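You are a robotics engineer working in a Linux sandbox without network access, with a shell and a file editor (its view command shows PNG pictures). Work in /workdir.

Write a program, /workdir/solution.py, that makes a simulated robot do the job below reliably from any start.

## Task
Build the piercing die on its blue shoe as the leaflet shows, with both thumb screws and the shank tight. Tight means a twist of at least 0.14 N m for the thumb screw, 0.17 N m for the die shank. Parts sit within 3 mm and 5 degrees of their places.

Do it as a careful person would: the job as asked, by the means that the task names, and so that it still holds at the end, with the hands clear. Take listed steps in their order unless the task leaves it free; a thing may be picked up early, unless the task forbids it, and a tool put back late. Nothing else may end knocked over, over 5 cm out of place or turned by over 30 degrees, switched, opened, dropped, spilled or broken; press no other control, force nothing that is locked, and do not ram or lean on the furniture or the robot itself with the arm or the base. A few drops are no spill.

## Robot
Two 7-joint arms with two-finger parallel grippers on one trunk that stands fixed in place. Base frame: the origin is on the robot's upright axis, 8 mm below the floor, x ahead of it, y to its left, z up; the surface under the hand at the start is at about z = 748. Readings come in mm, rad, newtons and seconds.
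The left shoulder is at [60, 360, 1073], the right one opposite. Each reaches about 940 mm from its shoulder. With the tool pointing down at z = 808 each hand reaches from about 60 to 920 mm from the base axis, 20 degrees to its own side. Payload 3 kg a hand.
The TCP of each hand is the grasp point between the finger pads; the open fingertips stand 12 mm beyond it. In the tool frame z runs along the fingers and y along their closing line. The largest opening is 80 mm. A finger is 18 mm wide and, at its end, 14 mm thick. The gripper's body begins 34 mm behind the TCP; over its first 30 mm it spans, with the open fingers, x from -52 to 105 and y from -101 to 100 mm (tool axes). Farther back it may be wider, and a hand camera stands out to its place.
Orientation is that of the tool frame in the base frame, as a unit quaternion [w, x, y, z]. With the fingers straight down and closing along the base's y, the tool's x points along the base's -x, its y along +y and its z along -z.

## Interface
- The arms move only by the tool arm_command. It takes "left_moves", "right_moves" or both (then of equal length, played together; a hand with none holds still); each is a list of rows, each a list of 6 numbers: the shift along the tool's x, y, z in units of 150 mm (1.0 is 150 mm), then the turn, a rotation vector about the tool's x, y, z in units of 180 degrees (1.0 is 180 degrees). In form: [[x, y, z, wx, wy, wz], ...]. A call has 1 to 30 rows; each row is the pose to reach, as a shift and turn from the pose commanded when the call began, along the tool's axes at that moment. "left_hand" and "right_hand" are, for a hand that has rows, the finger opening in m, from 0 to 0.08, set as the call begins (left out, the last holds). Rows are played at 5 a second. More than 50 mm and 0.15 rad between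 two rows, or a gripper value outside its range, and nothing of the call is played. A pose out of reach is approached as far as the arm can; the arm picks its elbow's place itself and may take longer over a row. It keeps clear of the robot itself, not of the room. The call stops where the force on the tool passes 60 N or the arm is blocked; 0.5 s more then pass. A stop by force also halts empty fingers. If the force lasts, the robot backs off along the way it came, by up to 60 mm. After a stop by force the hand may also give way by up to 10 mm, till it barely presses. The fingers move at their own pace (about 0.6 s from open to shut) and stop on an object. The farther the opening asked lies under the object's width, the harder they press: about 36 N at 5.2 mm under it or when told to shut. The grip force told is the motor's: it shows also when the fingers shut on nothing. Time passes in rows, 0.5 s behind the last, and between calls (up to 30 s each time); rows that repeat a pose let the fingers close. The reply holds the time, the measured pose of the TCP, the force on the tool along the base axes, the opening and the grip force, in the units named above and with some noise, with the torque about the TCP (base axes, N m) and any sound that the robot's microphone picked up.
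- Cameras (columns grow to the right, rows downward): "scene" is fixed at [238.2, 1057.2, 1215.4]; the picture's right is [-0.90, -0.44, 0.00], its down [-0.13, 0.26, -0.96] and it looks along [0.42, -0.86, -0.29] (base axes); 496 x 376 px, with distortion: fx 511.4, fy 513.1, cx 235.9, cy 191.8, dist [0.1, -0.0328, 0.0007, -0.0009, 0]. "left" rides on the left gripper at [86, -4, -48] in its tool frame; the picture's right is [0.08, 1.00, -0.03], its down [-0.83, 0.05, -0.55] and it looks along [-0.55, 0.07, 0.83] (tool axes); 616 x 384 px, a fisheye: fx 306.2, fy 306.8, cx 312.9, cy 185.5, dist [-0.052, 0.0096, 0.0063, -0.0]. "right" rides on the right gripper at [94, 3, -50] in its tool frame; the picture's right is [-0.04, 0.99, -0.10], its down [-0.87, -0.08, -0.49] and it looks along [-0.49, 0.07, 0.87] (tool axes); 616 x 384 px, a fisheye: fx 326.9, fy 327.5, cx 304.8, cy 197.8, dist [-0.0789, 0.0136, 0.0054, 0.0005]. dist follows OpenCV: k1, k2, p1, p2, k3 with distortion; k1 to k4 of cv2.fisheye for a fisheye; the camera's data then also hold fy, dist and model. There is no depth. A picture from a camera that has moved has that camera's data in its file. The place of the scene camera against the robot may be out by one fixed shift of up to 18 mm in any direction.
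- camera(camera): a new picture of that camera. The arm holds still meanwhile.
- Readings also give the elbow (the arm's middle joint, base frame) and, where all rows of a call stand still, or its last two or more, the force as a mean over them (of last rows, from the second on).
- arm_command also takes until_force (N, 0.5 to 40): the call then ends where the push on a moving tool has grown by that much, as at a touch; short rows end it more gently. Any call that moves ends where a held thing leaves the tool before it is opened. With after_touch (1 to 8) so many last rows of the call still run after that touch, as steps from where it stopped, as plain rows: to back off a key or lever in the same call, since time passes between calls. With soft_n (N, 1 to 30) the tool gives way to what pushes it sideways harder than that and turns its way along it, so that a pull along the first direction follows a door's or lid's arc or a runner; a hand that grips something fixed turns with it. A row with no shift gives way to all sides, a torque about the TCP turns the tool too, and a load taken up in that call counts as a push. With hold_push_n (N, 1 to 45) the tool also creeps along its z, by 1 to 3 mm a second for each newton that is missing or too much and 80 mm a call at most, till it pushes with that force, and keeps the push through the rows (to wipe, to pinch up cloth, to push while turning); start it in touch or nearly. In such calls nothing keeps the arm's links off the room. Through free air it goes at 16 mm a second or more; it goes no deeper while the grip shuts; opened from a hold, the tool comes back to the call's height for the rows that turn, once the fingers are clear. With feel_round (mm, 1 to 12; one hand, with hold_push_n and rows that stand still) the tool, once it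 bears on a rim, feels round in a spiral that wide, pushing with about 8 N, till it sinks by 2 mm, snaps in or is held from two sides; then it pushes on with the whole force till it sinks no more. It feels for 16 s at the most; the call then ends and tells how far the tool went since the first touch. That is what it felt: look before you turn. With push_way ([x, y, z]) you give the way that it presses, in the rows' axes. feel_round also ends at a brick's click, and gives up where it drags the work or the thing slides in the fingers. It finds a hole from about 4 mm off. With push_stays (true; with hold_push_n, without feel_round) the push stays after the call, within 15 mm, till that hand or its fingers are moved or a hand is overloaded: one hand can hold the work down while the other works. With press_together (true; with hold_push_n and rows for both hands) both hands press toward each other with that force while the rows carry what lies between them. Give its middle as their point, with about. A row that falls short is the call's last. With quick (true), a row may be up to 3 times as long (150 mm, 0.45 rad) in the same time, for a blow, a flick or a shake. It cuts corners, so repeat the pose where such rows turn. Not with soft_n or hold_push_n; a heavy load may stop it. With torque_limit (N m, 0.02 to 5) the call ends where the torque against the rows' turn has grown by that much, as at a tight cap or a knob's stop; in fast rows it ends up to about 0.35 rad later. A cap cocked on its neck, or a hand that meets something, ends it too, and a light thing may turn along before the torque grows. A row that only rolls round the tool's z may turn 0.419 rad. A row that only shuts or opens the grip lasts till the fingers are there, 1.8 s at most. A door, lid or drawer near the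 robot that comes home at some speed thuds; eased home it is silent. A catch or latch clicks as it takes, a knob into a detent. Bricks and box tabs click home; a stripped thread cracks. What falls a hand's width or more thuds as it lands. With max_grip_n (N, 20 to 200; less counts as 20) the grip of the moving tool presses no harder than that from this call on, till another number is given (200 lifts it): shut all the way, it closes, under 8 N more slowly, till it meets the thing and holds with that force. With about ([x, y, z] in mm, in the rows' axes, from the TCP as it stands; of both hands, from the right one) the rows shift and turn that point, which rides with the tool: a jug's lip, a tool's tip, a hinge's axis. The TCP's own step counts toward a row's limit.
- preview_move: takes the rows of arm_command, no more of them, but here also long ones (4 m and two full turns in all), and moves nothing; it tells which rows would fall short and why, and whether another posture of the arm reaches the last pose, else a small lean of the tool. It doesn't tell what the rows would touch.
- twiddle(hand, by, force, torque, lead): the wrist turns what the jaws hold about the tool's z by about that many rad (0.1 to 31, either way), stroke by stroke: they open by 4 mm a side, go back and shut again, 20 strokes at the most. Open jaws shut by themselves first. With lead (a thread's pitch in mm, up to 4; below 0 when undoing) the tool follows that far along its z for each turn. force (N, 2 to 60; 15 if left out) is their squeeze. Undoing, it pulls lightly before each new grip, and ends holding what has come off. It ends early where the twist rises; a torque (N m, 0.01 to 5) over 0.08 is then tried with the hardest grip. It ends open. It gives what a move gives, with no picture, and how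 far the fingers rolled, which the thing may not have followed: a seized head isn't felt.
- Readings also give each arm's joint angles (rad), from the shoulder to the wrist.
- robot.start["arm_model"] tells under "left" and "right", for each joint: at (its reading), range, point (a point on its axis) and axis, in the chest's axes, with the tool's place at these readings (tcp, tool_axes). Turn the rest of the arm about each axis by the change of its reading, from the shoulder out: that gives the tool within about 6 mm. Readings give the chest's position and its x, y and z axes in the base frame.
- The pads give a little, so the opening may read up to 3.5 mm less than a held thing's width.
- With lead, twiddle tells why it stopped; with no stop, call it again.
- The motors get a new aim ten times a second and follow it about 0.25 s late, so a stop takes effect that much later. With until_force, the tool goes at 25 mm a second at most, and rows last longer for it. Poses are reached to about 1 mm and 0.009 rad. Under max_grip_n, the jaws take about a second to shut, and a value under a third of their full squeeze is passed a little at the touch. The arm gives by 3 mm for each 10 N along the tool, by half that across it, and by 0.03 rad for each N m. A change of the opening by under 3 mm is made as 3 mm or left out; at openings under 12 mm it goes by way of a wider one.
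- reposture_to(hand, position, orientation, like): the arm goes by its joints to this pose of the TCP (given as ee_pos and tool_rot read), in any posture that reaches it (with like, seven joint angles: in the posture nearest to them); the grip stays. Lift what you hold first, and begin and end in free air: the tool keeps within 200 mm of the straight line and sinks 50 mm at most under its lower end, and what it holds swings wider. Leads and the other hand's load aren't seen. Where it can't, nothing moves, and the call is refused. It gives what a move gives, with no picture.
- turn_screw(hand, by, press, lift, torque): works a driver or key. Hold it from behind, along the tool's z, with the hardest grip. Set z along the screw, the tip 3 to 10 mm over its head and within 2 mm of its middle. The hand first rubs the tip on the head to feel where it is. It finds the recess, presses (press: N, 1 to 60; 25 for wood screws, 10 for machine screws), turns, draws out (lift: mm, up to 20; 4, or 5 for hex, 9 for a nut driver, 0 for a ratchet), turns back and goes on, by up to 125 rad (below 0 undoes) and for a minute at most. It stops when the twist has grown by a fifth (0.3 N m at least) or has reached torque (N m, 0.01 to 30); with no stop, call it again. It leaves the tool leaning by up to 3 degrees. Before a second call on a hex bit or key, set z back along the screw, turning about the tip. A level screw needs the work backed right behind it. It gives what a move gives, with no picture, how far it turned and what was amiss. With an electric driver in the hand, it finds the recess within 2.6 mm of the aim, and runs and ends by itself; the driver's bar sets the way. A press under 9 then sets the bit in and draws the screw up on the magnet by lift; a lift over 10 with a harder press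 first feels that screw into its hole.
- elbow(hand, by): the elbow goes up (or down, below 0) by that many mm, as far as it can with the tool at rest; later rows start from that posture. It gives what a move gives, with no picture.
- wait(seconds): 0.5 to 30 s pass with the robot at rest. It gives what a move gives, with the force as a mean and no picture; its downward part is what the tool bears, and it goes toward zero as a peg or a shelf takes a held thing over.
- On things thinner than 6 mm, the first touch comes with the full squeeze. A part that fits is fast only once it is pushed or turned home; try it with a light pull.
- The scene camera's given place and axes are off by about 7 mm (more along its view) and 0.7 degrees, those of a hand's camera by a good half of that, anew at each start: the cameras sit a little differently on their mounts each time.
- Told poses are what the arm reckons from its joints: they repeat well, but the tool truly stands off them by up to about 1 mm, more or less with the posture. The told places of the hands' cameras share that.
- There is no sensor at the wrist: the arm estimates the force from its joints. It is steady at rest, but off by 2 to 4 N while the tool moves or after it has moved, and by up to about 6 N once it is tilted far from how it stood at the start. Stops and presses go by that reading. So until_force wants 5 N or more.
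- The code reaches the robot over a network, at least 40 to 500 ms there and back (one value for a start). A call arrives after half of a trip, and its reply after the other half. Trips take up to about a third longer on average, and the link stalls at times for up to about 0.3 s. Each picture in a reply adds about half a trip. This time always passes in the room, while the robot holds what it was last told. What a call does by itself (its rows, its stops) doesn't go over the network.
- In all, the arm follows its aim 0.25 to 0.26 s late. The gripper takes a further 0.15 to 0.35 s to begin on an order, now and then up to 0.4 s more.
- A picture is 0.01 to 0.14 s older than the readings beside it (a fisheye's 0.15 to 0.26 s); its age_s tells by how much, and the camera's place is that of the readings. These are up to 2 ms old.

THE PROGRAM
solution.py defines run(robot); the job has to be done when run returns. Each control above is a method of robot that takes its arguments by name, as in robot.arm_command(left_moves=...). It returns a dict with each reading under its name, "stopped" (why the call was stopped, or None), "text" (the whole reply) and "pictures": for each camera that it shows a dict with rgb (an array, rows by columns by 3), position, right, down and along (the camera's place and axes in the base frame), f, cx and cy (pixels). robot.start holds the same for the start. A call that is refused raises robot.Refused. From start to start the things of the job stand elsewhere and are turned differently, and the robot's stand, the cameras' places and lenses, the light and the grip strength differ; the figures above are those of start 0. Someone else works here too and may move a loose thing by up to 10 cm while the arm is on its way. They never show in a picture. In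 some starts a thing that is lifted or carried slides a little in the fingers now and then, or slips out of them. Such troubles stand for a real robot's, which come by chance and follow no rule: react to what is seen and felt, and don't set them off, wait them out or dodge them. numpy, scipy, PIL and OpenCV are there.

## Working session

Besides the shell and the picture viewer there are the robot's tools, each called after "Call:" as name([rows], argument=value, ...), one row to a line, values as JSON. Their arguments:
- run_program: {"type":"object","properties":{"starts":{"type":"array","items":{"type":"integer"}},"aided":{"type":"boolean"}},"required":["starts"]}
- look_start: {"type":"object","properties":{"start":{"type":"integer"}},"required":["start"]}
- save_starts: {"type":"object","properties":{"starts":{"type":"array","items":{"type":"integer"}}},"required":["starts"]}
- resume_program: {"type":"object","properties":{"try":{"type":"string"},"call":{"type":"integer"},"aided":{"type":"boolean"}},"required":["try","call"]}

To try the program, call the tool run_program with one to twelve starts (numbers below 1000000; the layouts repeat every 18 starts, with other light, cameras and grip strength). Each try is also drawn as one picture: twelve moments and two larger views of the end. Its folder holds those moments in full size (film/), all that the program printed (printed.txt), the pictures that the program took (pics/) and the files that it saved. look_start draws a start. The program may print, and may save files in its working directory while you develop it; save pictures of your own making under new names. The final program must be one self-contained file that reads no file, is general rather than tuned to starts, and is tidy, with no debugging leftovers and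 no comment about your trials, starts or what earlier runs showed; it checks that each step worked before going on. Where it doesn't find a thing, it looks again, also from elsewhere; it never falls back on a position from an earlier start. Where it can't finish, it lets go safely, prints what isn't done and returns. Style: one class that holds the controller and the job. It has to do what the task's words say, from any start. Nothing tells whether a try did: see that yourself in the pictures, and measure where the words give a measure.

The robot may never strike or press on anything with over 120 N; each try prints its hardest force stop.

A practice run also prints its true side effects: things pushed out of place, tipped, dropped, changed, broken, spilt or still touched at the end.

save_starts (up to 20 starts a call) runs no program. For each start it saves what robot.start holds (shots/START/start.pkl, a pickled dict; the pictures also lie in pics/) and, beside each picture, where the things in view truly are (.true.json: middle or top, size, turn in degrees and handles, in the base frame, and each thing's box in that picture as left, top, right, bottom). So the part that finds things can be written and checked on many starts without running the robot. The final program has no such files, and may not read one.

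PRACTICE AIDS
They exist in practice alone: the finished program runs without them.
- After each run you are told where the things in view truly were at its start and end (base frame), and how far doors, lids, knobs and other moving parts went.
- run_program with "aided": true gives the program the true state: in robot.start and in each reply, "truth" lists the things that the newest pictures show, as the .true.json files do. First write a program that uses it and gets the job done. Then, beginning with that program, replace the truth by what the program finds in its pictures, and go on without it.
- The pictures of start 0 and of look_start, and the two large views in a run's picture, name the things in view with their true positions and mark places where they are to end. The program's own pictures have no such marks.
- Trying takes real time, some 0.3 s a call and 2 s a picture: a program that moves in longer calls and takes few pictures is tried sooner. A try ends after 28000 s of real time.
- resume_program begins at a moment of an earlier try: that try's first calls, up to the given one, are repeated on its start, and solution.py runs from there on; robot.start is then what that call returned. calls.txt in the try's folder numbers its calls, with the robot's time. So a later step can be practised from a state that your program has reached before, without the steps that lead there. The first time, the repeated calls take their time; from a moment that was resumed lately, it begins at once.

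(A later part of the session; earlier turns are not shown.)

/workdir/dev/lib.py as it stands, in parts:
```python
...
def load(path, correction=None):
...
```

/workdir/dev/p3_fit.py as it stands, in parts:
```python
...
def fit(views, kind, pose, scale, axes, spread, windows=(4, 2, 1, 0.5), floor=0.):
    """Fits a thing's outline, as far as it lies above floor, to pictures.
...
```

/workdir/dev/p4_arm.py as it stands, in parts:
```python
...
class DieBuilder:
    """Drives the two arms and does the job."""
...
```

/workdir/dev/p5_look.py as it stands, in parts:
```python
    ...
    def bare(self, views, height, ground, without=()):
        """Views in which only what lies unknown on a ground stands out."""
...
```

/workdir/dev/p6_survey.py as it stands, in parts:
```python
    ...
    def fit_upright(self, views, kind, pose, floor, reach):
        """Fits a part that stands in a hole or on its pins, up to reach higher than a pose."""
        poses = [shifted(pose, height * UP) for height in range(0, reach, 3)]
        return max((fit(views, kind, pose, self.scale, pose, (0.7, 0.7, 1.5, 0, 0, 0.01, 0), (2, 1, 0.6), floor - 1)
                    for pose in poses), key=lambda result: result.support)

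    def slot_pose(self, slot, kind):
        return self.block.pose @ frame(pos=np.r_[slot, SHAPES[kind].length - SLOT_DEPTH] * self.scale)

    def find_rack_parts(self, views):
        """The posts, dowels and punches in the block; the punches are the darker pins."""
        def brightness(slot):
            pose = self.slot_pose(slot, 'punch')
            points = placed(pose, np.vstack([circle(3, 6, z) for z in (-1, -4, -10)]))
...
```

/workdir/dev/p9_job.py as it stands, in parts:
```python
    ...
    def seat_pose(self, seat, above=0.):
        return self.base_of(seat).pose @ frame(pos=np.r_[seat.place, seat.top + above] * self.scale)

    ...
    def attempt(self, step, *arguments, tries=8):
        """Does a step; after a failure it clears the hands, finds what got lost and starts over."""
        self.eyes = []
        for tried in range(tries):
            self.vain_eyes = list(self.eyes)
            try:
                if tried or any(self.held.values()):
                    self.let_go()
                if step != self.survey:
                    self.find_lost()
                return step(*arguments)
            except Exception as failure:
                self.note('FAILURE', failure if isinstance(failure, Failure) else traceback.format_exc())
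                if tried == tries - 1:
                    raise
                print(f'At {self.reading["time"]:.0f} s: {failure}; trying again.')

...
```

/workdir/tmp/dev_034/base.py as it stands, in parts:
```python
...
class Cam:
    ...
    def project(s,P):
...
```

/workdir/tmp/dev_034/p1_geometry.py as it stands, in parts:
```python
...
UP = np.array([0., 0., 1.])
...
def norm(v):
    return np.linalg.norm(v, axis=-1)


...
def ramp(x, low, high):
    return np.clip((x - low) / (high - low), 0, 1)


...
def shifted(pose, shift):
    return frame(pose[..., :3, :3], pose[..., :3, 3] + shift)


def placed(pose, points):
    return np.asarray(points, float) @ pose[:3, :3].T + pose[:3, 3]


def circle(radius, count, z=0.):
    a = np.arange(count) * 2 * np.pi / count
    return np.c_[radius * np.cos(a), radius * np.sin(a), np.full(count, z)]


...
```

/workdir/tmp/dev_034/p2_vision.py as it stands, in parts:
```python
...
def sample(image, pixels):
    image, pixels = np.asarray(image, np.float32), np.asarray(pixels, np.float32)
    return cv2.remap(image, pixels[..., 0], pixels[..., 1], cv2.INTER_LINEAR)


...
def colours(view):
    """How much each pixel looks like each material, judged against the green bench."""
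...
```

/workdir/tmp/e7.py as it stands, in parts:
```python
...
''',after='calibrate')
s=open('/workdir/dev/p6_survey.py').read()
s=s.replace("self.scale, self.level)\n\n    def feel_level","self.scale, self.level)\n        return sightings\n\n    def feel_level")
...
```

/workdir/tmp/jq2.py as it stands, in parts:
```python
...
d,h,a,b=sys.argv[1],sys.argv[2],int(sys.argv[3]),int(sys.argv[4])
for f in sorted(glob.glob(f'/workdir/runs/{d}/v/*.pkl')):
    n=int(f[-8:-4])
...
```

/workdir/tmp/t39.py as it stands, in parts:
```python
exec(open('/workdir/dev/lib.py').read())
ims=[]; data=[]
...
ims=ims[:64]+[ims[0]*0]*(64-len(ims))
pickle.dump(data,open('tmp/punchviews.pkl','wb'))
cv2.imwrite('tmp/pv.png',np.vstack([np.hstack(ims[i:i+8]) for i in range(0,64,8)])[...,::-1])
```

View /workdir/tmp/pv.png

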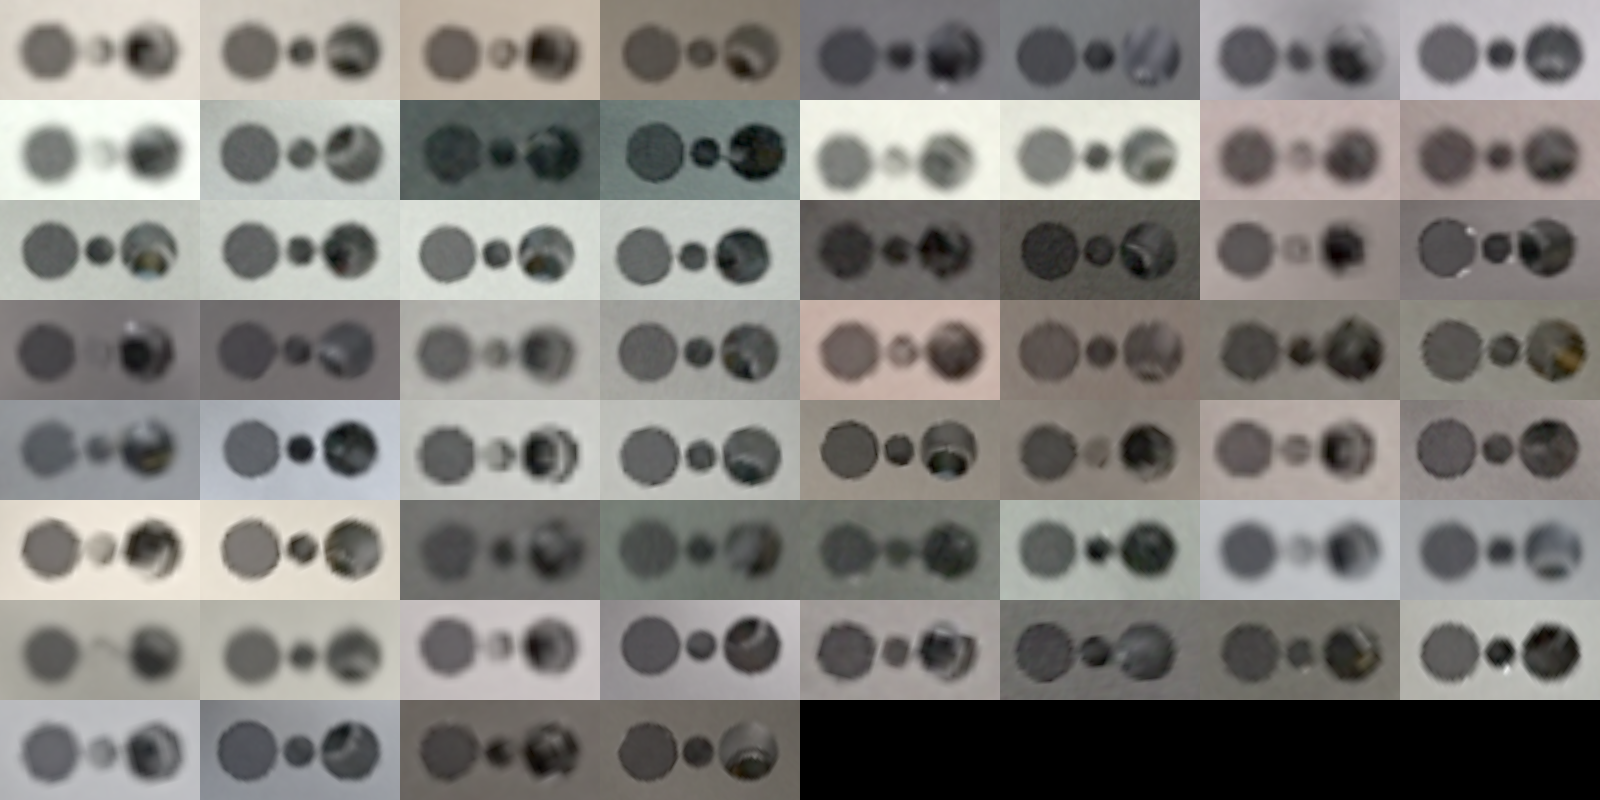

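```bash
cd /workdir; cat > tmp/t40.py <<'E'
exec(open('/workdir/dev/lib.py').read())
data=pickle.load(open('tmp/punchviews.pkl','rb'))
extra=[]
for d,n in (('035_start310',1024),('035_start316',1094)):
    files=sorted(glob.glob(f'runs/{d}/v/*.pkl')); i=[int(f[-8:-4]) for f in files].index(n); extra+=files[i-1:i+1]
data+=extra; R=[]
for f,g in zip(data[::2],data[1::2]):
    V=[load(f),load(g)]; b=DieBuilder.__new__(DieBuilder); vars(b).update(V[0].state); row=[]
    for seat in b.seats[14:16]:
        pose=b.seat_pose(seat); B=b.bare(V,pose[2,3],['grey'],[seat.part])
        r=b.fit_upright(B,'punch',pose,pose[2,3],22)
        pts=placed(r.pose,np.vstack([circle(x,8) for x in (1,2,3)]))
        row.append([[sample(v.colours['light'],project(v,pts)[None]).std() for v in V],[sample(v.shades,project(v,pts)[None])[0].std(0)[0]/v.grain for v in V]])
    row=np.array(row); R.append(row); print(f[5:18],[int(norm(v.camera[:3,3]-pose[:3,3])) for v in V],(row[:,0]*100).round(1).ravel(),row[:,1].round(1).ravel())
E
python tmp/t40.py
```

```text
025_start234/ [268, 226] [ 1.5  1.  38.1 23.6] [ 1.1  0.7 25.2 14.3]
025_start237/ [268, 227] [ 1.6  1.3 36.6 22.6] [ 1.5  0.9 26.6 17.7]
025_start239/ [268, 179] [ 1.2  1.2 35.  13.8] [ 1.1  0.9 23.4 12.6]
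025_start242/ [254, 197] [ 1.9  0.9 52.8 18.9] [ 1.3  0.5 33.5 12.5]
025_start243/ [269, 147] [ 2.5  1.8 31.2 23.1] [ 1.5  1.  16.7 11.5]
025_start244/ [267, 146] [ 4.2  4.6 30.  25.3] [ 1.4  1.6 10.   7.1]
025_start245/ [267, 221] [ 7.5  1.4 19.3 17.4] [ 4.7  0.8 11.6 10.5]
025_start246/ [268, 222] [ 3.1  2.5 19.6 22.4] [1.2 0.9 7.4 8.3]
025_start247/ [166, 170] [ 2.   1.9 26.5 32.2] [ 1.   0.9 14.  13.5]
026_start248/ [166, 148] [ 1.5  2.1 36.7 20.2] [ 0.8  1.2 19.4  9.2]
026_start249/ [268, 147] [ 2.8  4.3 28.5 29. ] [0.8 1.3 8.  9.8]
026_start250/ [250, 147] [ 2.3  2.  46.9 31.5] [ 1.8  1.7 29.  21.8]
026_start254/ [255, 202] [ 1.5  2.3 41.2 18.8] [ 1.1  1.5 30.1 17.6]
026_start256/ [268, 145] [ 2.   2.3 23.3 18.3] [0.9 0.9 9.8 7.2]
026_start257/ [267, 179] [ 2.6  2.  26.4 12.4] [ 1.6  1.1 15.9  7.2]
026_start264/ [267, 220] [ 2.3  1.9 28.9 18.6] [ 0.8  1.  11.2 10. ]
026_start265/ [268, 146] [ 2.6  1.7 39.2 29.9] [ 2.2  1.2 28.3 15.9]
026_start270/ [269, 226] [ 2.9  0.7 48.2 23.3] [ 1.8  0.4 31.9 14.8]
029_start1022 [166, 256] [ 1.9  2.6 35.7 38.1] [ 1.1  1.6 22.1 18.7]
029_start288/ [268, 144] [ 2.7  3.3 35.2 22.1] [ 1.5  1.6 17.6  9.4]
029_start292/ [269, 201] [ 1.7  0.8 49.9 20.8] [ 1.7  1.  41.7 19.4]
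029_start293/ [268, 179] [ 1.6  3.1 30.8 26.7] [ 0.9  1.4 16.3 13.3]
029_start295/ [255, 200] [ 2.4  2.9 17.9 17.1] [1.  1.4 6.1 5.7]
029_start297/ [268, 197] [ 1.8  1.7 34.6 14.4] [ 1.3  1.4 25.3 12.3]
029_start299/ [254, 198] [ 2.1  1.2 32.2 18.7] [ 1.9  1.1 28.5 17.6]
029_start305/ [268, 145] [ 1.6  1.2 36.1 26.1] [ 1.6  1.1 28.8 19.7]
035_start310/ [268, 184] [ 3.1  4.6 34.7 19.4] [ 1.   1.2 12.9  7.6]
035_start313/ [255, 200] [ 2.   1.5 30.6 23.6] [ 1.   0.9 15.4  9.6]
035_start315/ [269, 146] [ 1.8  2.3 36.5 19.3] [ 1.6  1.9 31.3 15.4]
035_start316/ [268, 141] [ 3.3  1.7 38.7 33.5] [ 2.1  1.3 23.7 26.6]
035_start310/ [211, 168] [ 2.5  4.  31.8 41.5] [ 1.   1.4 10.9 14.1]
035_start316/ [181, 150] [ 2.   1.5 52.3 25.6] [ 1.3  0.8 37.9 14.3]
```

```bash
cd /workdir; python - <<'E'
p='/workdir/dev/p6_survey.py'; s=open(p).read()
old=s[s.index("        poses = [shifted(pose, height * UP) for height in range(0, reach, 3)]"):s.index("    def slot_pose(")]
new='''        poses = [shifted(pose, height * UP) for height in range(0, reach, 3)]
        result = max((fit(views, kind, pose, self.scale, pose, (0.7, 0.7, 1.5, 0, 0, 0.01, 0), (2, 1, 0.6), floor - 1)
                      for pose in poses), key=lambda result: result.support)
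        if kind == 'punch':         # its empty seat is as dark and round as its head, but not as even
            head = placed(result.pose, np.vstack([circle(radius, 8) for radius in (1, 2, 3)]))
            mottle = np.mean([sample(view.colours['light'], project(view, head)[None]).std() for view in views])
            even = 1 - ramp(mottle, 0.08, 0.16)
            result.support, result.supports = even * result.support, even * np.array(result.supports)
        return result

'''
s=s.replace(old,new); open(p,'w').write(s)
E
grep -n INJECT runs/035_start317/log.txt; W=200 ./lgr 035_start317 465 620 | head -40; tail -25 runs/035_start317/log.txt | cut -c1-160; grep -n "stop\|leant" runs/035_start317/trace.txt | tail -5 | cut -c1-500
```

```text
146:[126 t216 r252] INJECT shank [664.1 -65.4 817.7] 47.201
268:[318 t528 r530] INJECT dowel [722.   37.7 859.3] 82.399
380:[447 t691 r688] INJECT die plate [675.3 210.5 833.5] 75.936
[484 t728] visit die plate 0.22 [641.97 222.54 779.22]
[492 t740] found die plate 0.31 [917.64 230.46 780.33] 0.90 22 
[492 t740] relay? die plate None None
[492 t740] site die plate [-120. -160. 0.] [797.64 70.46 780.33]
[498 t752] slab die plate 0.19 [1010.78 266.03 758.48] [ 1.14 -0.43 -0.51] 175.78
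[498 t752] slab die plate 0.07 [1004.76 295.01 758.47] [-0.88 0.55 -0.52] -170.21
[498 t752] slab die plate 0.00 [917.64 230.46 779.84] [ 0. 0. -0.5] -134.57
[504 t758] slab die plate 0.32 [1011.75 255.3 758.46] [ 0.11 0.83 -0.54] -178.79
[504 t758] slab die plate 0.16 [1012.73 287.51 758.49] [ 1.1 1.04 -0.5 ] 175.73
[504 t758] slab die plate 0.00 [917.64 230.46 779.84] [ 0. 0. -0.5] -134.57
[504 t758] FAILURE the die plate is not found
[506 t760] relay? die plate None None
[506 t760] site die plate [-100. 20. 0.] [817.64 250.46 780.33]
[512 t766] slab die plate 0.34 [1008.91 256.13 758.47] [ 1.27 -0.34 -0.53] 177.24
[512 t766] slab die plate 0.15 [1010.03 285.37 758.52] [ 2.39 0.91 -0.47] 178.28
[512 t766] slab die plate 0.00 [917.64 230.46 779.84] [ 0. 0. -0.5] -134.57
[518 t772] slab die plate 0.21 [1010.23 273.85 758.58] [ 2.59 1.39 -0.42] -179.87
[518 t772] slab die plate 0.13 [1004.56 302.22 758.51] [ 0.92 -0.25 -0.49] -162.48
[518 t772] slab die plate 0.00 [917.64 230.46 779.84] [ 0. 0. -0.5] -134.57
[518 t772] FAILURE the die plate is not found
[520 t775] relay? die plate None None
[520 t775] site die plate [-100. 20. 0.] [817.64 250.46 780.33]
[526 t784] FAILURE the left arm met something on its way
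[528 t786] MISSED die plate
[563 t825] visit die plate 0.15 [644.4 217.91 774.08]
[571 t838] FAILURE Traceback (most recent call last):
[607 t876] visit die plate 0.03 [645.09 290.78 750.91]
[615 t888] visit die plate 0.00 [656.87 221.6 750.85]
[618 t892] FAILURE Traceback (most recent call last):
[618 t892] Traceback (most recent call last):
[618 t892] MEM 299
    self.find_lost()
    ~~~~~~~~~~~~~~^^
  File "solution.py", line 2177, in find_lost
    search(self.hiding_places() if aside > 0 else ())
    ~~~~~~^^^^^^^^^^^^^^^^^^^^^^^^^^^^^^^^^^^^^^^^^^^
  File "solution.py", line 2167, in search
    self.search_at(point, **wishes)
    ~~~~~~~~~~~~~~^^^^^^^^^^^^^^^^^
  File "solution.py", line 1368, in search_at
    views = self.stereo(self.nearer_hand(point), circle(35, 8) + (*point[:2], self.level + 15), heights=heights)
  File "solution.py", line 1517, in stereo
    first = self.look(hand, points, heights=heights, **wishes)
  File "solution.py", line 1162, in look
    if self.travel(hand, self.viewpoint(hand, points, **wishes)):
                         ~~~~~~~~~~~~~~^^^^^^^^^^^^^^^^^^^^^^^^
  File "solution.py", line 1130, in viewpoint
    hidden = 1 - sample(free, to_pixels(view, rays)).mean(1)
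                 ~~~~~~^^^^^^^^^^^^^^^^^^^^^^^^^^^^^
  File "solution.py", line 205, in sample
    return cv2.remap(image, pixels[..., 0], pixels[..., 1], cv2.INTER_LINEAR)
           ~~~~~~~~~^^^^^^^^^^^^^^^^^^^^^^^^^^^^^^^^^^^^^^^^^^^^^^^^^^^^^^^^^
cv2.error: OpenCV(4.12.0) /io/opencv/modules/imgproc/src/imgwarp.cpp:1703: error: (-215:Assertion failed) !_map1.empty() in function 'remap'


[618 t892 r877] MEM 299
208:208 arm_command {'right_moves': 10, 'until_force': 7} t366.4 [790.7, 8.0, 781.1] F[-0.8, 0.9, 0.5] M[-0.05, 0.01, -0.25] gap 56.0 0.1 q7 -0.34 stopped in row 10 (right hand): the force on the tool changed by as much as was asked; the commanded pose now lies on the row's line, as far along as the tool got
225:225 arm_command {'right_moves': 10, 'until_force': 7} t391.9 [745.3, 0.6, 779.4] F[-0.3, 1.3, 1.6] M[-0.13, 0.16, 0.03] gap 56.0 0.0 q7 -0.759 stopped in row 10 (right hand): the force on the tool changed by as much as was asked; the commanded pose now lies on the row's line, as far along as the tool got
242:242 arm_command {'right_moves': 10, 'until_force': 7} t418.9 [736.6, 29.5, 779.0] F[-0.1, 0.4, -0.3] M[0.05, 0.13, 0.17] gap 56.0 0.0 q7 -1.398 stopped in row 10 (right hand): the force on the tool changed by as much as was asked; the commanded pose now lies on the row's line, as far along as the tool got
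287:287 arm_command {'left_moves': 8, 'until_force': 7} t483.7 [721.3, 65.7, 801.6] F[0.2, 1.8, 1.6] M[-0.18, 0.38, 0.03] gap 6.6 56.7 q7 -2.292 stopped in row 5 (left hand): the force on the tool changed by as much as was asked; the commanded pose now lies on the row's line, as far along as the tool got
417:417 arm_command {'left_moves': 8, 'until_force': 7} t648.3 [715.8, 1.8, 796.9] F[0.5, -0.1, 1.1] M[-0.02, -0.06, 0.03] gap 7.6 57.4 q7 -0.724 stopped in row 5 (left hand): the force on the tool changed by as much as was asked; the commanded pose now lies on the row's line, as far along as the tool got
```

View /workdir/runs/035_start317/film.png

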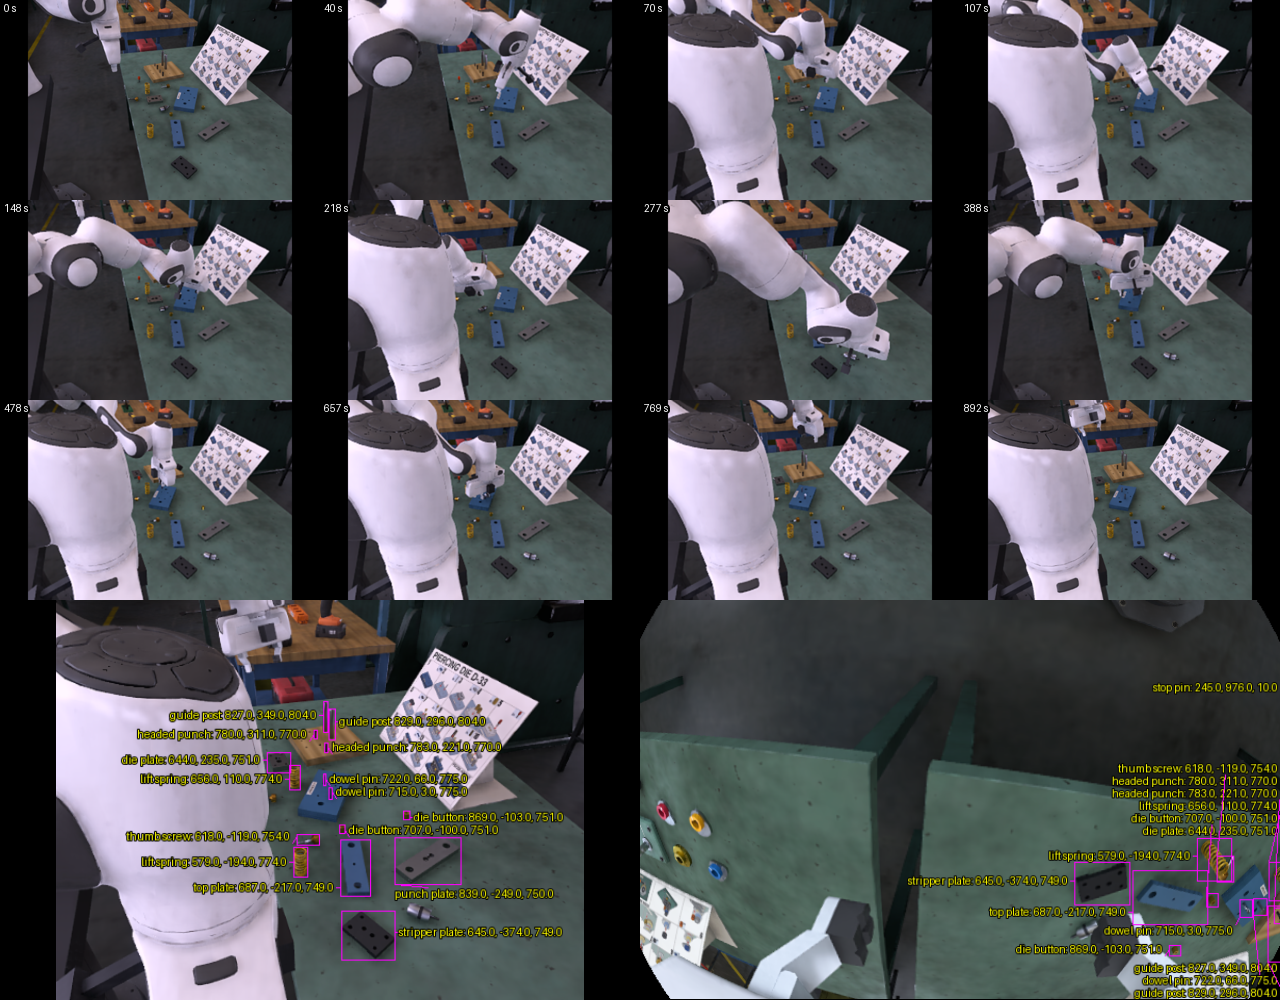

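```bash
cd /workdir; sed -n '521,528p' runs/035_start317/trace.txt | cut -c1-420; grep "cand" runs/035_start317/log.txt | awk '{n=substr($1,2)+0; if(n>=447&&n<=492&&$NF>0.12) print}' | cut -c1-150; echo; W=150 ./lgr 035_start312 495 600 | head -40
```

```text
521 preview_move {'left_moves': 8}  every row is in reach
522 arm_command {'left_moves': 11} t778.2 [857.9, 228.1, 964.2] F[0.4, 1.7, 2.9] M[0.0, 0.71, -0.15] gap 80.0 0.2 q7 -2.616 
523 camera {'camera': 'left'}  taken
524 preview_move {'left_moves': 8}  every row is in reach
525 arm_command {'left_moves': 11} t781.3 [832.8, 314.7, 875.7] F[-0.9, 0.8, 20.4] M[0.86, 0.53, -0.11] gap 80.0 0.1 q7 -2.665 
526 arm_command {'left_moves': 10} t783.9 [831.8, 313.5, 875.3] F[0.1, 2.4, 36.8] M[1.57, 0.88, 0.1] gap 80.0 0.4 q7 -2.63 
527 arm_command {'left_moves': 5} t785.4 [829.6, 314.5, 903.0] F[0.1, -0.3, -1.6] M[0.26, 0.42, -0.13] gap 80.0 0.0 q7 -2.697 
528 arm_command {'left_moves': 1, 'left_hand': 0.08} t786.2 [829.5, 314.2, 902.9] F[0.0, -0.4, -1.5] M[0.28, 0.41, -0.13] gap 80.0 0.0 q7 -2.697 
[484 t728 r723] cand die plate 0 0.170 0.539 644.000 216.000 28.244 0.989 1.000 0.224
[492 t740 r733] cand die plate 0 0.103 0.736 933.894 248.404 13.869 0.909 1.000 0.298
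[492 t740 r733] cand die plate 0 0.092 0.833 912.894 230.404 22.095 0.832 1.000 0.316

[527 t812] visit screw 0.52 [712.64 275.3 752.42]
[535 t827] found screw 0.55 [689.34 281.34 758.23] 0.20 0 
[535 t827] relay? screw None None
[535 t827] FAILURE no hand gets at the screw
[537 t844] relay? screw None None
[537 t844] FAILURE no hand gets at the screw
[539 t859] relay? screw None None
[539 t859] FAILURE no hand gets at the screw
[541 t874] relay? screw None None
[541 t874] FAILURE no hand gets at the screw
[543 t889] relay? screw None None
[543 t889] FAILURE no hand gets at the screw
[543 t889] GIVEUP no hand gets at the screw
[545 t904] CHECKPOINT screw
[545 t904] relay? screw None None
[545 t904] FAILURE no hand gets at the screw
[547 t918] relay? screw None None
[547 t918] FAILURE no hand gets at the screw
[549 t934] relay? screw None None
[549 t934] FAILURE no hand gets at the screw
[551 t949] relay? screw None None
[551 t949] FAILURE no hand gets at the screw
[553 t964] relay? screw None None
[553 t964] FAILURE no hand gets at the screw
[555 t979] relay? screw None None
[555 t979] FAILURE no hand gets at the screw
[555 t979] GIVEUP no hand gets at the screw
[557 t994] CHECKPOINT post
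[566 t1009] slab shoe 1.00 [695.96 86.39 768.32] [-0.66 -0.62 0.25] 0.17
[572 t1016] confirm post 0.94 [0.88 0.92] [695.09 397.98 864. ] [ 1.24 -0.12 -0.56]
[572 t1016] plan post left 0.47 [-0. -0. -7.5] [ 0. 0. -1.] [ 0. 0. -1.]
[575 t1018] confirm post 0.95 [0.9 0.92 0.94] [695.15 397.95 863.8 ] [ 0.07 -0.03 -0.2 ]
[579 t1024] grip 15.40 15.73 [ 0.05 -0. -7.8 ] [0.4 0.5 1.6]
[583 t1031] slab shoe 1.00 [695.84 86.44 768.14] [-0.12 0.04 -0.18] 0.17
[583 t1031] in hand post 0.71 0.76 [-0.27 -0.11 -0.38] 0.42
[588 t1039] touch post left -0.42 of 19.67 [ 0.59 -0.42 -0.43] [ 0.6 -1. 0.1]
[592 t1044] SEATED post 0.87 -0.77 -0.42 [(-0.5)]
[592 t1044] CHECKPOINT post
[598 t1052] slab shoe 0.96 [695.57 86.64 768.3 ] [-0.85 0.62 0.16] 0.15
```

```bash
cd /workdir; ls -d runs/02[4-9]_* runs/034_* | wc -l; grep -H "trying again" runs/02[4-9]_*/printed.txt runs/034_*/printed.txt | sed 's/runs.//; s/.printed.txt//; s/; trying again.//' | awk -F: '{print $1, $3}' | uniq -c | cut -c1-110; W=150 ./lgr 035_start1032 1085 1125 | head -20
```

```text
62
      1 027_start1009  the button is no longer where it was
      1 027_start1009  the spring slipped out of the fingers
      1 027_start1010  the button stands 13 mm proud
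      1 027_start1010  the button is no longer where it was
      1 027_start1010  the punch plate is still in the way
      1 027_start1010  the post slipped out of the fingers
      7 027_start1011  the shoe is not seen in its place
      1 027_start1012  the top plate is still in the way
      1 027_start1013  the screw is no longer where it was
      1 027_start1014  the punch plate is no longer where it was
      1 027_start1015  the die plate is no longer where it was
      2 028_start1011  the spring slipped out of the fingers
      1 028_start1020  the die plate is still in the way
      1 028_start1021  the die plate is no longer where it was
      1 028_start1022  the die plate is no longer where it was
      1 028_start1022  the post does not find its seat
      1 028_start1022  the spring is not in its seat
      1 028_start1023  the shank is no longer where it was
      1 028_start1024  the button stands 13 mm proud
      1 028_start1024  the button stands 12 mm proud
      1 028_start1024  the button is no longer where it was
      1 028_start1024  the screw slipped out of the fingers
      1 028_start1024  the top plate is still in the way
      1 029_start1016  the shoe is not found
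      7 029_start1016  the punch plate is not found
      1 029_start1022  the top plate slipped out of the fingers
      1 029_start292  the shank slipped out of the fingers
      1 029_start292  the dowel slipped out of the fingers
      1 029_start292  the stripper slipped out of the fingers
      1 029_start292  the top plate is still in the way
      1 029_start297  the stripper slipped out of the fingers
      1 029_start297  the stripper is no longer where it was
      1 029_start299  the shoe does not slide to its place
      1 029_start299  the stripper slipped out of the fingers
      1 029_start305  no grip serves the screw as it lies
      1 034_start1025  the screw slipped out of the fingers
      1 034_start1025  the post slipped out of the fingers
      1 034_start1025  the spring slipped out of the fingers
      6 034_start1025  the spring is no longer where it was
      1 034_start1027  the die plate slipped out of the fingers
      1 034_start1028  the punch plate is still in the way
      1 034_start1029  no grip serves the screw as it lies
      1 034_start1029  no hand gets to [618. -99. 888.]
      6 034_start1029  there is no place to put the shank down
      1 034_start1030  the top plate is still in the way
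      1 034_start1031  the fingers did not get the button
      1 034_start1032  the screw slipped out of the fingers
      1 034_start1032  the shank is not in its seat
      1 034_start1032  the shoe does not slide to its place
[1087 t1901] grip 43.20 43.19 [0.18 0. 1.05] [-1.6 -0.3 3.1]
[1091 t1908] INJECT top plate [727. 10. 897.] 139.50
[1092 t1909] FAILURE the top plate slipped out of the fingers
[1102 t1927] found top plate 0.92 [751.09 -47.36 756.28] 1.00 0 
[1110 t1944] slab punch plate 0.87 [699.4 87.95 844.65] [ 0.22 -0.2 0.23] 0.35
[1116 t1953] found top plate 0.88 [750.7 -46.33 756.2 ] 1.00 0 
[1116 t1953] confirm top plate 0.93 [0.91 0.94] [750.69 -46.29 756.18] [-0.01 0.04 -0.03]
[1116 t1953] plan top plate right 2.43 [-16.95 -0. 11.35] [ 0.25 0.29 -0.92] [-0. 0.38 -0.92]
[1119 t1959] confirm top plate 0.85 [0.91 0.92 0.7 ] [750.53 -46.21 756.13] [-0.16 0.08 -0.05]
[1123 t1965] grip 42.90 43.19 [-16.92 -0. 11.1 ] [ 0.2 -1.1 -0.6]
```

```bash
cd /workdir; grep -n "INJECT punch \[" runs/035_start1032/log.txt; W=150 ./lgr 035_start1032 1020 1050 | head -14; grep -n "60 N\|passed\|too high" runs/035_start1032/trace.txt runs/035_start312/trace.txt| cut -c1-330; echo; W=150 ./lgr 035_start1032 1180 1300 "slab\|push"; echo;  n=$(grep "INJECT post" runs/035_start314/log.txt | cut -d' ' -f1 | tr -d '['); W=130 ./lgr 035_start314 $n 1480 | grep -v visit | head -20
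```

```text
733:[1035 t1696 r1716] INJECT punch [653.  378.6 929.7] 135.179
[1021 t1679] confirm punch 0.88 [0.92 0.81] [646.6 415.32 793.99] [-0.36 -0.3 -0.05]
[1021 t1679] plan punch left 2.02 [-0. -0. 4.5] [ 0. 0. -1.] [ 0. 0. -1.]
[1024 t1682] confirm punch 0.84 [0.92 0.86 0.7 ] [646.51 415.19 794.01] [-0.09 -0.13 0.02]
[1031 t1692] grip 9.20 10.79 [ 0.94 -0. 4.79] [-0.8 0.7 -4.1]
[1035 t1696] INJECT punch [653. 378.6 929.7] 135.17
[1036 t1698] FAILURE the punch slipped out of the fingers
[1044 t1707] found punch 0.43 [648.89 415.64 773.57] 0.00 24 
[1044 t1707] relay? punch None None
[1044 t1707] relay? punch None None
[1044 t1707] relay? punch None None
[1044 t1707] relay? punch None None
[1044 t1707] FAILURE no grip brings the punch to its seat
[1046 t1724] relay? punch None None
[1046 t1724] relay? punch None None
runs/035_start1032/trace.txt:85:85 arm_command {'right_moves': 11, 'until_force': 7} t138.2 [800.4, 92.4, 783.3] F[2.2, -0.8, 0.0] M[-0.08, 0.08, -0.06] gap 58.1 0.1 q7 -0.098 stopped in row 9 (right hand): the force on the tool passed its limit at 60 N (the readings are from after the stop); the commanded pose is now the measur
runs/035_start1032/trace.txt:155:155 arm_command {'left_moves': 1} t274.2 [792.6, 82.5, 783.7] F[-4.7, 0.4, 1.6] M[-0.05, -0.26, -0.09] gap 79.9 0.1 q7 -2.281 stopped in row 1 (left hand): the force on the tool passed its limit at 60 N (the readings are from after the stop); the commanded pose is now the measured one
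runs/035_start1032/trace.txt:169:169 arm_command {'left_moves': 1} t296.9 [781.6, 84.3, 783.7] F[-2.4, -2.5, 0.5] M[0.25, -0.3, 0.3] gap 79.9 0.2 q7 -2.386 stopped in row 1 (left hand): the force on the tool passed its limit at 60 N (the readings are from after the stop); the commanded pose is now the measured one
runs/035_start1032/trace.txt:197:197 arm_command {'left_moves': 1} t342.3 [762.1, 85.4, 783.0] F[-3.5, -1.1, 2.2] M[-0.14, 0.22, 0.19] gap 79.9 0.1 q7 -2.464 stopped in row 1 (left hand): the force on the tool passed its limit at 64 N (the readings are from after the stop); the commanded pose is now the measured one
runs/035_start312/trace.txt:122:122 arm_command {'left_moves': 4} t213.9 [805.0, 111.8, 780.6] F[-0.4, 0.3, 2.6] M[-0.02, -0.19, -0.07] gap 58.6 0.0 q7 -2.004 stopped in row 4 (left hand): the force on the tool passed its limit at 60 N (the readings are from after the stop); the commanded pose is now the measured one

[1182 t2070] shoved [ 0. -4.4 -0.6] 26.62 stopped in row 12 (right hand): the force on the tool changed by as much as was asked; the commanded pose no
[1183 t2071] shoved [ 0.2 -35.7 0. ] 26.45 None
[1194 t2089] located shoe [ 1.06 26.1 -0.11] 0.29
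[1194 t2089] shove right 1 [ -1.1 100.45 -0. ] [636.13 112.71 769.34] [ 0.34 0. -0.94] [-0.94 -0.01 -0.34]
[1200 t2104] shoved [ 0. 0.7 -0.3] 67.06 stopped in row 10 (right hand): the force on the tool changed by as much as was asked; the commanded pose now
[1201 t2106] shoved [-47.4 -15.4 12.4] 64.55 None
[1212 t2121] located shoe [20.86 3.15 -0.1 ] -0.91
[1212 t2121] shove right 1 [ 0.59 79.58 0. ] [656.64 116.88 768.68] [ 0.38 -0. -0.92] [-0.92 0.01 -0.38]
[1217 t2132] shoved [-3.1 -1.1 -0.6] 63.18 stopped in row 11 (right hand): the force on the tool changed by as much as was asked; the commanded pose n
[1218 t2134] shoved [-30.8 1.2 -1.8] 55.71 None
[1229 t2149] located shoe [27.48 -1.51 0.14] -0.35
[1229 t2149] shove right 1 [-1.06 52.09 -0. ] [683.8 115.78 768.25] [ 0.42 -0.01 -0.91] [-0.91 0.01 -0.42]
[1234 t2160] shoved [-0.8 -0.5 -0.7] 46.38 stopped in row 11 (right hand): the force on the tool changed by as much as was asked; the commanded pose n
[1235 t2162] shoved [-33.6 -4.6 4.3] 38.02 None
[1246 t2178] located shoe [26.25 2.61 0.15] -0.05
[1246 t2178] shove right 1 [ 1.86 25.87 -0. ] [710.06 118.45 768.4 ] [ 0.42 -0.01 -0.91] [-0.91 0.01 -0.42]
[1251 t2189] shoved [-3.1 0.5 -1.8] 17.20 stopped in row 11 (right hand): the force on the tool changed by as much as was asked; the commanded pose no
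[1252 t2191] shoved [-31.3 -0.2 -1.5] 11.05 None
[1263 t2206] located shoe [19.44 0.91 -0.17] -0.13
[1263 t2206] SLID shoe [ 3.03 6.46 -0. ] 0.32
[1263 t2206] MEM 300

[707 t1128] INJECT post [723.3 120. 934.3] 82.31
[708 t1129] FAILURE the post slipped out of the fingers
[842 t1325] REPOSTURE left [ 0.42 -0.6 -0.93 2.56 -0.55 1.05 -0.11]
[925 t1432] REPOSTURE right [-0.99 -0.4 0.45 2.58 0.21 0.94 -0.71]
[954 t1462] found post 0.61 [ 916.12 -564.54 749.37] 0.00 0 
[962 t1480] slab shoe 0.98 [672.29 13.13 765.37] [0.43 0.01 0.04] -32.26
[968 t1488] confirm post 0.81 [0.78 0.82] [800.02 407.16 863.08] [ 0.64 -0.02 0. ]
[968 t1488] plan post left 0.48 [ 0. 0. -7.5] [ 0. 0. -1.] [ 0. 0. -1.]
[971 t1492] confirm post 0.85 [0.85 0.82 0.86] [799.83 407.12 862.84] [-0.19 -0.03 -0.24]
[976 t1499] grip 15.60 15.95 [-0.01 0. -7.94] [ 0.2 -0.4 0.5]
[980 t1507] slab shoe 0.87 [672.2 13.09 765.27] [-0.09 -0.04 -0.1 ] -32.26
[980 t1507] in hand post 0.85 0.93 [-0.7 0.1 -0.18] 0.25
[982 t1513] touch post left 0.02 of 19.94 [-0.31 -0.33 0.03] [0.2 0. 1.5]
[986 t1518] SEATED post 0.93 -0.21 0.02 [(-0.0)]
[986 t1518] CHECKPOINT post
[986 t1518] relay? post None ((9.32), (2.34))
[994 t1536] confirm post 0.21 [0.43 0.26] [ 914.81 -564.55 749.37] [-1.31 -0.01 -0.01]
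[994 t1536] FAILURE the post is no longer where it was
[1086 t1659] REPOSTURE right [-1.02 -0.4 0.47 2.58 0.23 0.94 -0.72]
[1270 t1906] FAILURE the post is not found
```

```bash
cd /workdir; sed -n '83,87p;149,157p' runs/035_start1032/trace.txt | cut -c1-230; sed -n '117,123p' runs/035_start312/trace.txt | cut -c1-230;  W=150 ./lgr 035_start1032 80 240 "slab\|push\|found\|bear" | head -40
```

```text
83 arm_command {'right_moves': 29} t134.5 [800.3, 92.4, 804.6] F[-1.1, 0.3, -0.4] M[-0.14, -0.14, -0.17] gap 79.9 0.1 q7 -0.087 
84 arm_command {'right_moves': 1, 'right_hand': 0.05806256437465021} t135.8 [800.3, 92.4, 804.7] F[-1.1, 0.4, -0.4] M[-0.14, -0.12, -0.2] gap 58.1 0.1 q7 -0.087 
85 arm_command {'right_moves': 11, 'until_force': 7} t138.2 [800.4, 92.4, 783.3] F[2.2, -0.8, 0.0] M[-0.08, 0.08, -0.06] gap 58.1 0.1 q7 -0.098 stopped in row 9 (right hand): the force on the tool passed its limit at 60 N (the rea
86 arm_command {'right_moves': 4, 'hold_push_n': 8, 'push_way': [0.6889381119909057, 0.02434311026062166, 0.7244112718816884]} t139.7 [800.3, 92.5, 783.2] F[2.7, -0.4, 6.9] M[-0.01, 0.16, -0.01] gap 58.1 0.1 q7 -0.103 
87 arm_command {'right_moves': 4} t141.2 [799.9, 92.1, 816.4] F[0.9, -0.3, -2.4] M[0.11, -0.09, -0.16] gap 58.1 0.0 q7 -0.086 
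149 camera {'camera': 'left'}  taken
150 preview_move {'left_moves': 8}  every row is in reach
151 arm_command {'left_moves': 11} t263.8 [860.8, 83.5, 811.5] F[-2.2, -1.7, -2.6] M[-0.05, -0.33, 0.29] gap 79.9 0.0 q7 -2.454 
152 arm_command {'left_moves': 1, 'left_hand': 0.08} t264.7 [860.9, 83.4, 811.7] F[-2.3, -1.7, -2.7] M[-0.05, -0.34, 0.28] gap 79.9 0.1 q7 -2.454 
153 arm_command {'left_moves': 13, 'until_force': 7} t268.0 [860.3, 83.0, 776.6] F[-1.2, -3.3, -2.2] M[0.11, -0.13, 0.2] gap 79.9 0.1 q7 -2.449 
154 arm_command {'left_moves': 22, 'until_force': 40} t273.1 [787.8, 85.5, 784.2] F[4.8, -1.9, 7.0] M[0.21, -0.21, 0.1] gap 79.9 0.1 q7 -2.251 
155 arm_command {'left_moves': 1} t274.2 [792.6, 82.5, 783.7] F[-4.7, 0.4, 1.6] M[-0.05, -0.26, -0.09] gap 79.9 0.1 q7 -2.281 stopped in row 1 (left hand): the force on the tool passed its limit at 60 N (the readings are from afte
156 arm_command {'left_moves': 4} t275.7 [792.5, 82.6, 824.1] F[-0.8, -2.1, -2.5] M[0.02, -0.19, 0.18] gap 79.9 0.2 q7 -2.304 
157 arm_command {'left_moves': 1, 'left_hand': 0.08} t276.6 [792.4, 82.6, 823.8] F[-1.0, -2.2, -2.5] M[0.03, -0.2, 0.18] gap 79.9 0.1 q7 -2.306 
117 arm_command {'left_moves': 9} t203.3 [800.8, 114.6, 799.6] F[0.6, 0.8, 1.1] M[-0.07, -0.04, 0.01] gap 79.8 0.1 q7 -1.995 
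118 arm_command {'left_moves': 1, 'left_hand': 0.058355508388416584} t204.5 [800.8, 114.6, 799.6] F[0.6, 0.8, 1.2] M[-0.07, -0.04, 0.02] gap 58.9 0.1 q7 -1.995 
119 arm_command {'left_moves': 10, 'until_force': 7} t207.6 [801.4, 114.6, 780.4] F[0.2, 0.1, -0.7] M[-0.06, 0.03, -0.07] gap 58.9 0.1 q7 -1.998 stopped in row 10 (left hand): the force on the tool changed by as much as was asked;
120 arm_command {'left_moves': 10} t210.2 [802.8, 112.1, 780.4] F[5.4, -2.8, 17.0] M[0.27, 0.73, -0.01] gap 58.4 0.1 q7 -2.0 
121 arm_command {'left_moves': 6} t212.0 [803.8, 111.2, 780.2] F[3.0, -5.6, 27.9] M[0.55, 0.69, -0.08] gap 58.2 0.1 q7 -2.002 
122 arm_command {'left_moves': 4} t213.9 [805.0, 111.8, 780.6] F[-0.4, 0.3, 2.6] M[-0.02, -0.19, -0.07] gap 58.6 0.0 q7 -2.004 stopped in row 4 (left hand): the force on the tool passed its limit at 60 N (the readings are from aft
123 arm_command {'left_moves': 10} t216.5 [806.9, 109.8, 780.4] F[-3.0, 1.4, 20.6] M[-0.77, -0.41, -0.17] gap 58.4 0.0 q7 -2.007 
[88 t143] felt level right -0.97 [ 0.44 0.37 -0.82] 744.65
[88 t143] calibrated right [-1.78 -4.37 6.51] [ 0.16 -0.28 -0.04] [800.21 115.34 768.13] 0.98 744.56 [745.0, 745.0, 745.0, 745.0]
[88 t143] fixture leaflet 0.73 900.00 265.00 -81.00 744.56
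[88 t143] fixture shoe 0.76 800.00 115.00 -90.00 744.56
[88 t143] fixture block 0.74 677.50 392.50 -90.00 744.56
[88 t143] pins [-1.22 -1.12 -0.48 -0.31]
[88 t143] CHECKPOINT survey
[88 t143] site shoe [-100. -30. 0.] [700.21 85.34 768.13]
[96 t171] confirm die plate 0.96 [0.98 0.92] [673.06 106.62 760.52] [-0.02 0.02 0.04]
[96 t171] plan die plate left 0.49 [ 0. 0. -2.5] [ 0. 0. -1.] [ 0. 0. -1.]
[99 t175] confirm die plate 0.99 [0.98 0.97 0.99] [673.02 106.47 760.9 ] [-0.04 -0.16 0.38]
[103 t182] grip 51.00 51.04 [ 0.27 0. -2.3 ] [-1.6 0.1 0.2]
[107 t191] set down die plate [590. 132.8 760.27] [-0.4 0.08 0.62]
[117 t205] located shoe [ 0.34 -1.42 0.84] -0.27
[117 t205] rub left [800.55 113.92 788.97] [ 0. 0. -1.] [-43.28 -12.32 0. ]
[126 t224] rubbed [19.7 12.9 35.3]
[134 t234] located shoe [ 0.09 0.11 -0.08] 0.01
[134 t234] shove left 0 [ 30.21 -99.98 -0. ] [802.22 218.28 773.89] [ 0. 0. -1.] [0.02 1. 0. ]
[139 t247] shoved [-0.7 22.1 1.8] 11.53 None
[140 t249] shoved [ 0.9 20.7 3.2] -0.46 None
[149 t260] located shoe [ -2.09 -30.7 -0.08] 0.89
[149 t260] shove left 1 [ -2.05 -98.34 -0. ] [855.72 83.36 776.62] [ 0.46 0. -0.89] [0.89 0. 0.46]
[154 t273] shoved [ 4.8 -1.9 7. ] 2.08 None
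[154 t273] shoved [ 4.8 -1.9 7. ] 2.08 None
[163 t283] located shoe [-8.54 0.66 -0.48] 0.46
[163 t283] shove left 1 [ -2.12 -89.78 -0. ] [847.71 84.49 775.87] [ 0.38 0. -0.92] [0.92 0.01 0.38]
[168 t296] shoved [5.3 0.4 7.6] 2.20 None
[168 t296] shoved [5.3 0.4 7.6] 2.20 None
[177 t305] located shoe [-9.43 0.73 0.54] 0.28
[177 t305] shove left 1 [ -1.71 -80.36 -0. ] [838.56 85.51 776.23] [ 0.34 0. -0.94] [0.94 0.01 0.34]
[182 t319] shoved [4.8 0.6 9.4] 1.65 None
[182 t319] shoved [4.8 0.6 9.4] 1.65 None
[191 t328] located shoe [-11.32 0.45 -0.07] 0.32
[191 t328] shove left 1 [ -1.49 -69.04 -0. ] [827.8 86.3 775.73] [ 0.26 0. -0.97] [0.97 0.02 0.26]
[196 t341] shoved [ 8.1 -0.9 8.3] 2.43 None
[196 t341] shoved [ 8.1 -0.9 8.3] 2.43 None
[205 t351] located shoe [-15.28 0.41 -0.03] -0.01
[205 t351] shove left 1 [ -0.78 -53.77 -0. ] [813.07 86.71 775.15] [ 0.17 0. -0.98] [0.98 0.02 0.17]
[210 t363] shoved [ 5. -0.9 7.9] 2.61 None
[210 t363] shoved [ 5. -0.9 7.9] 2.61 None
```

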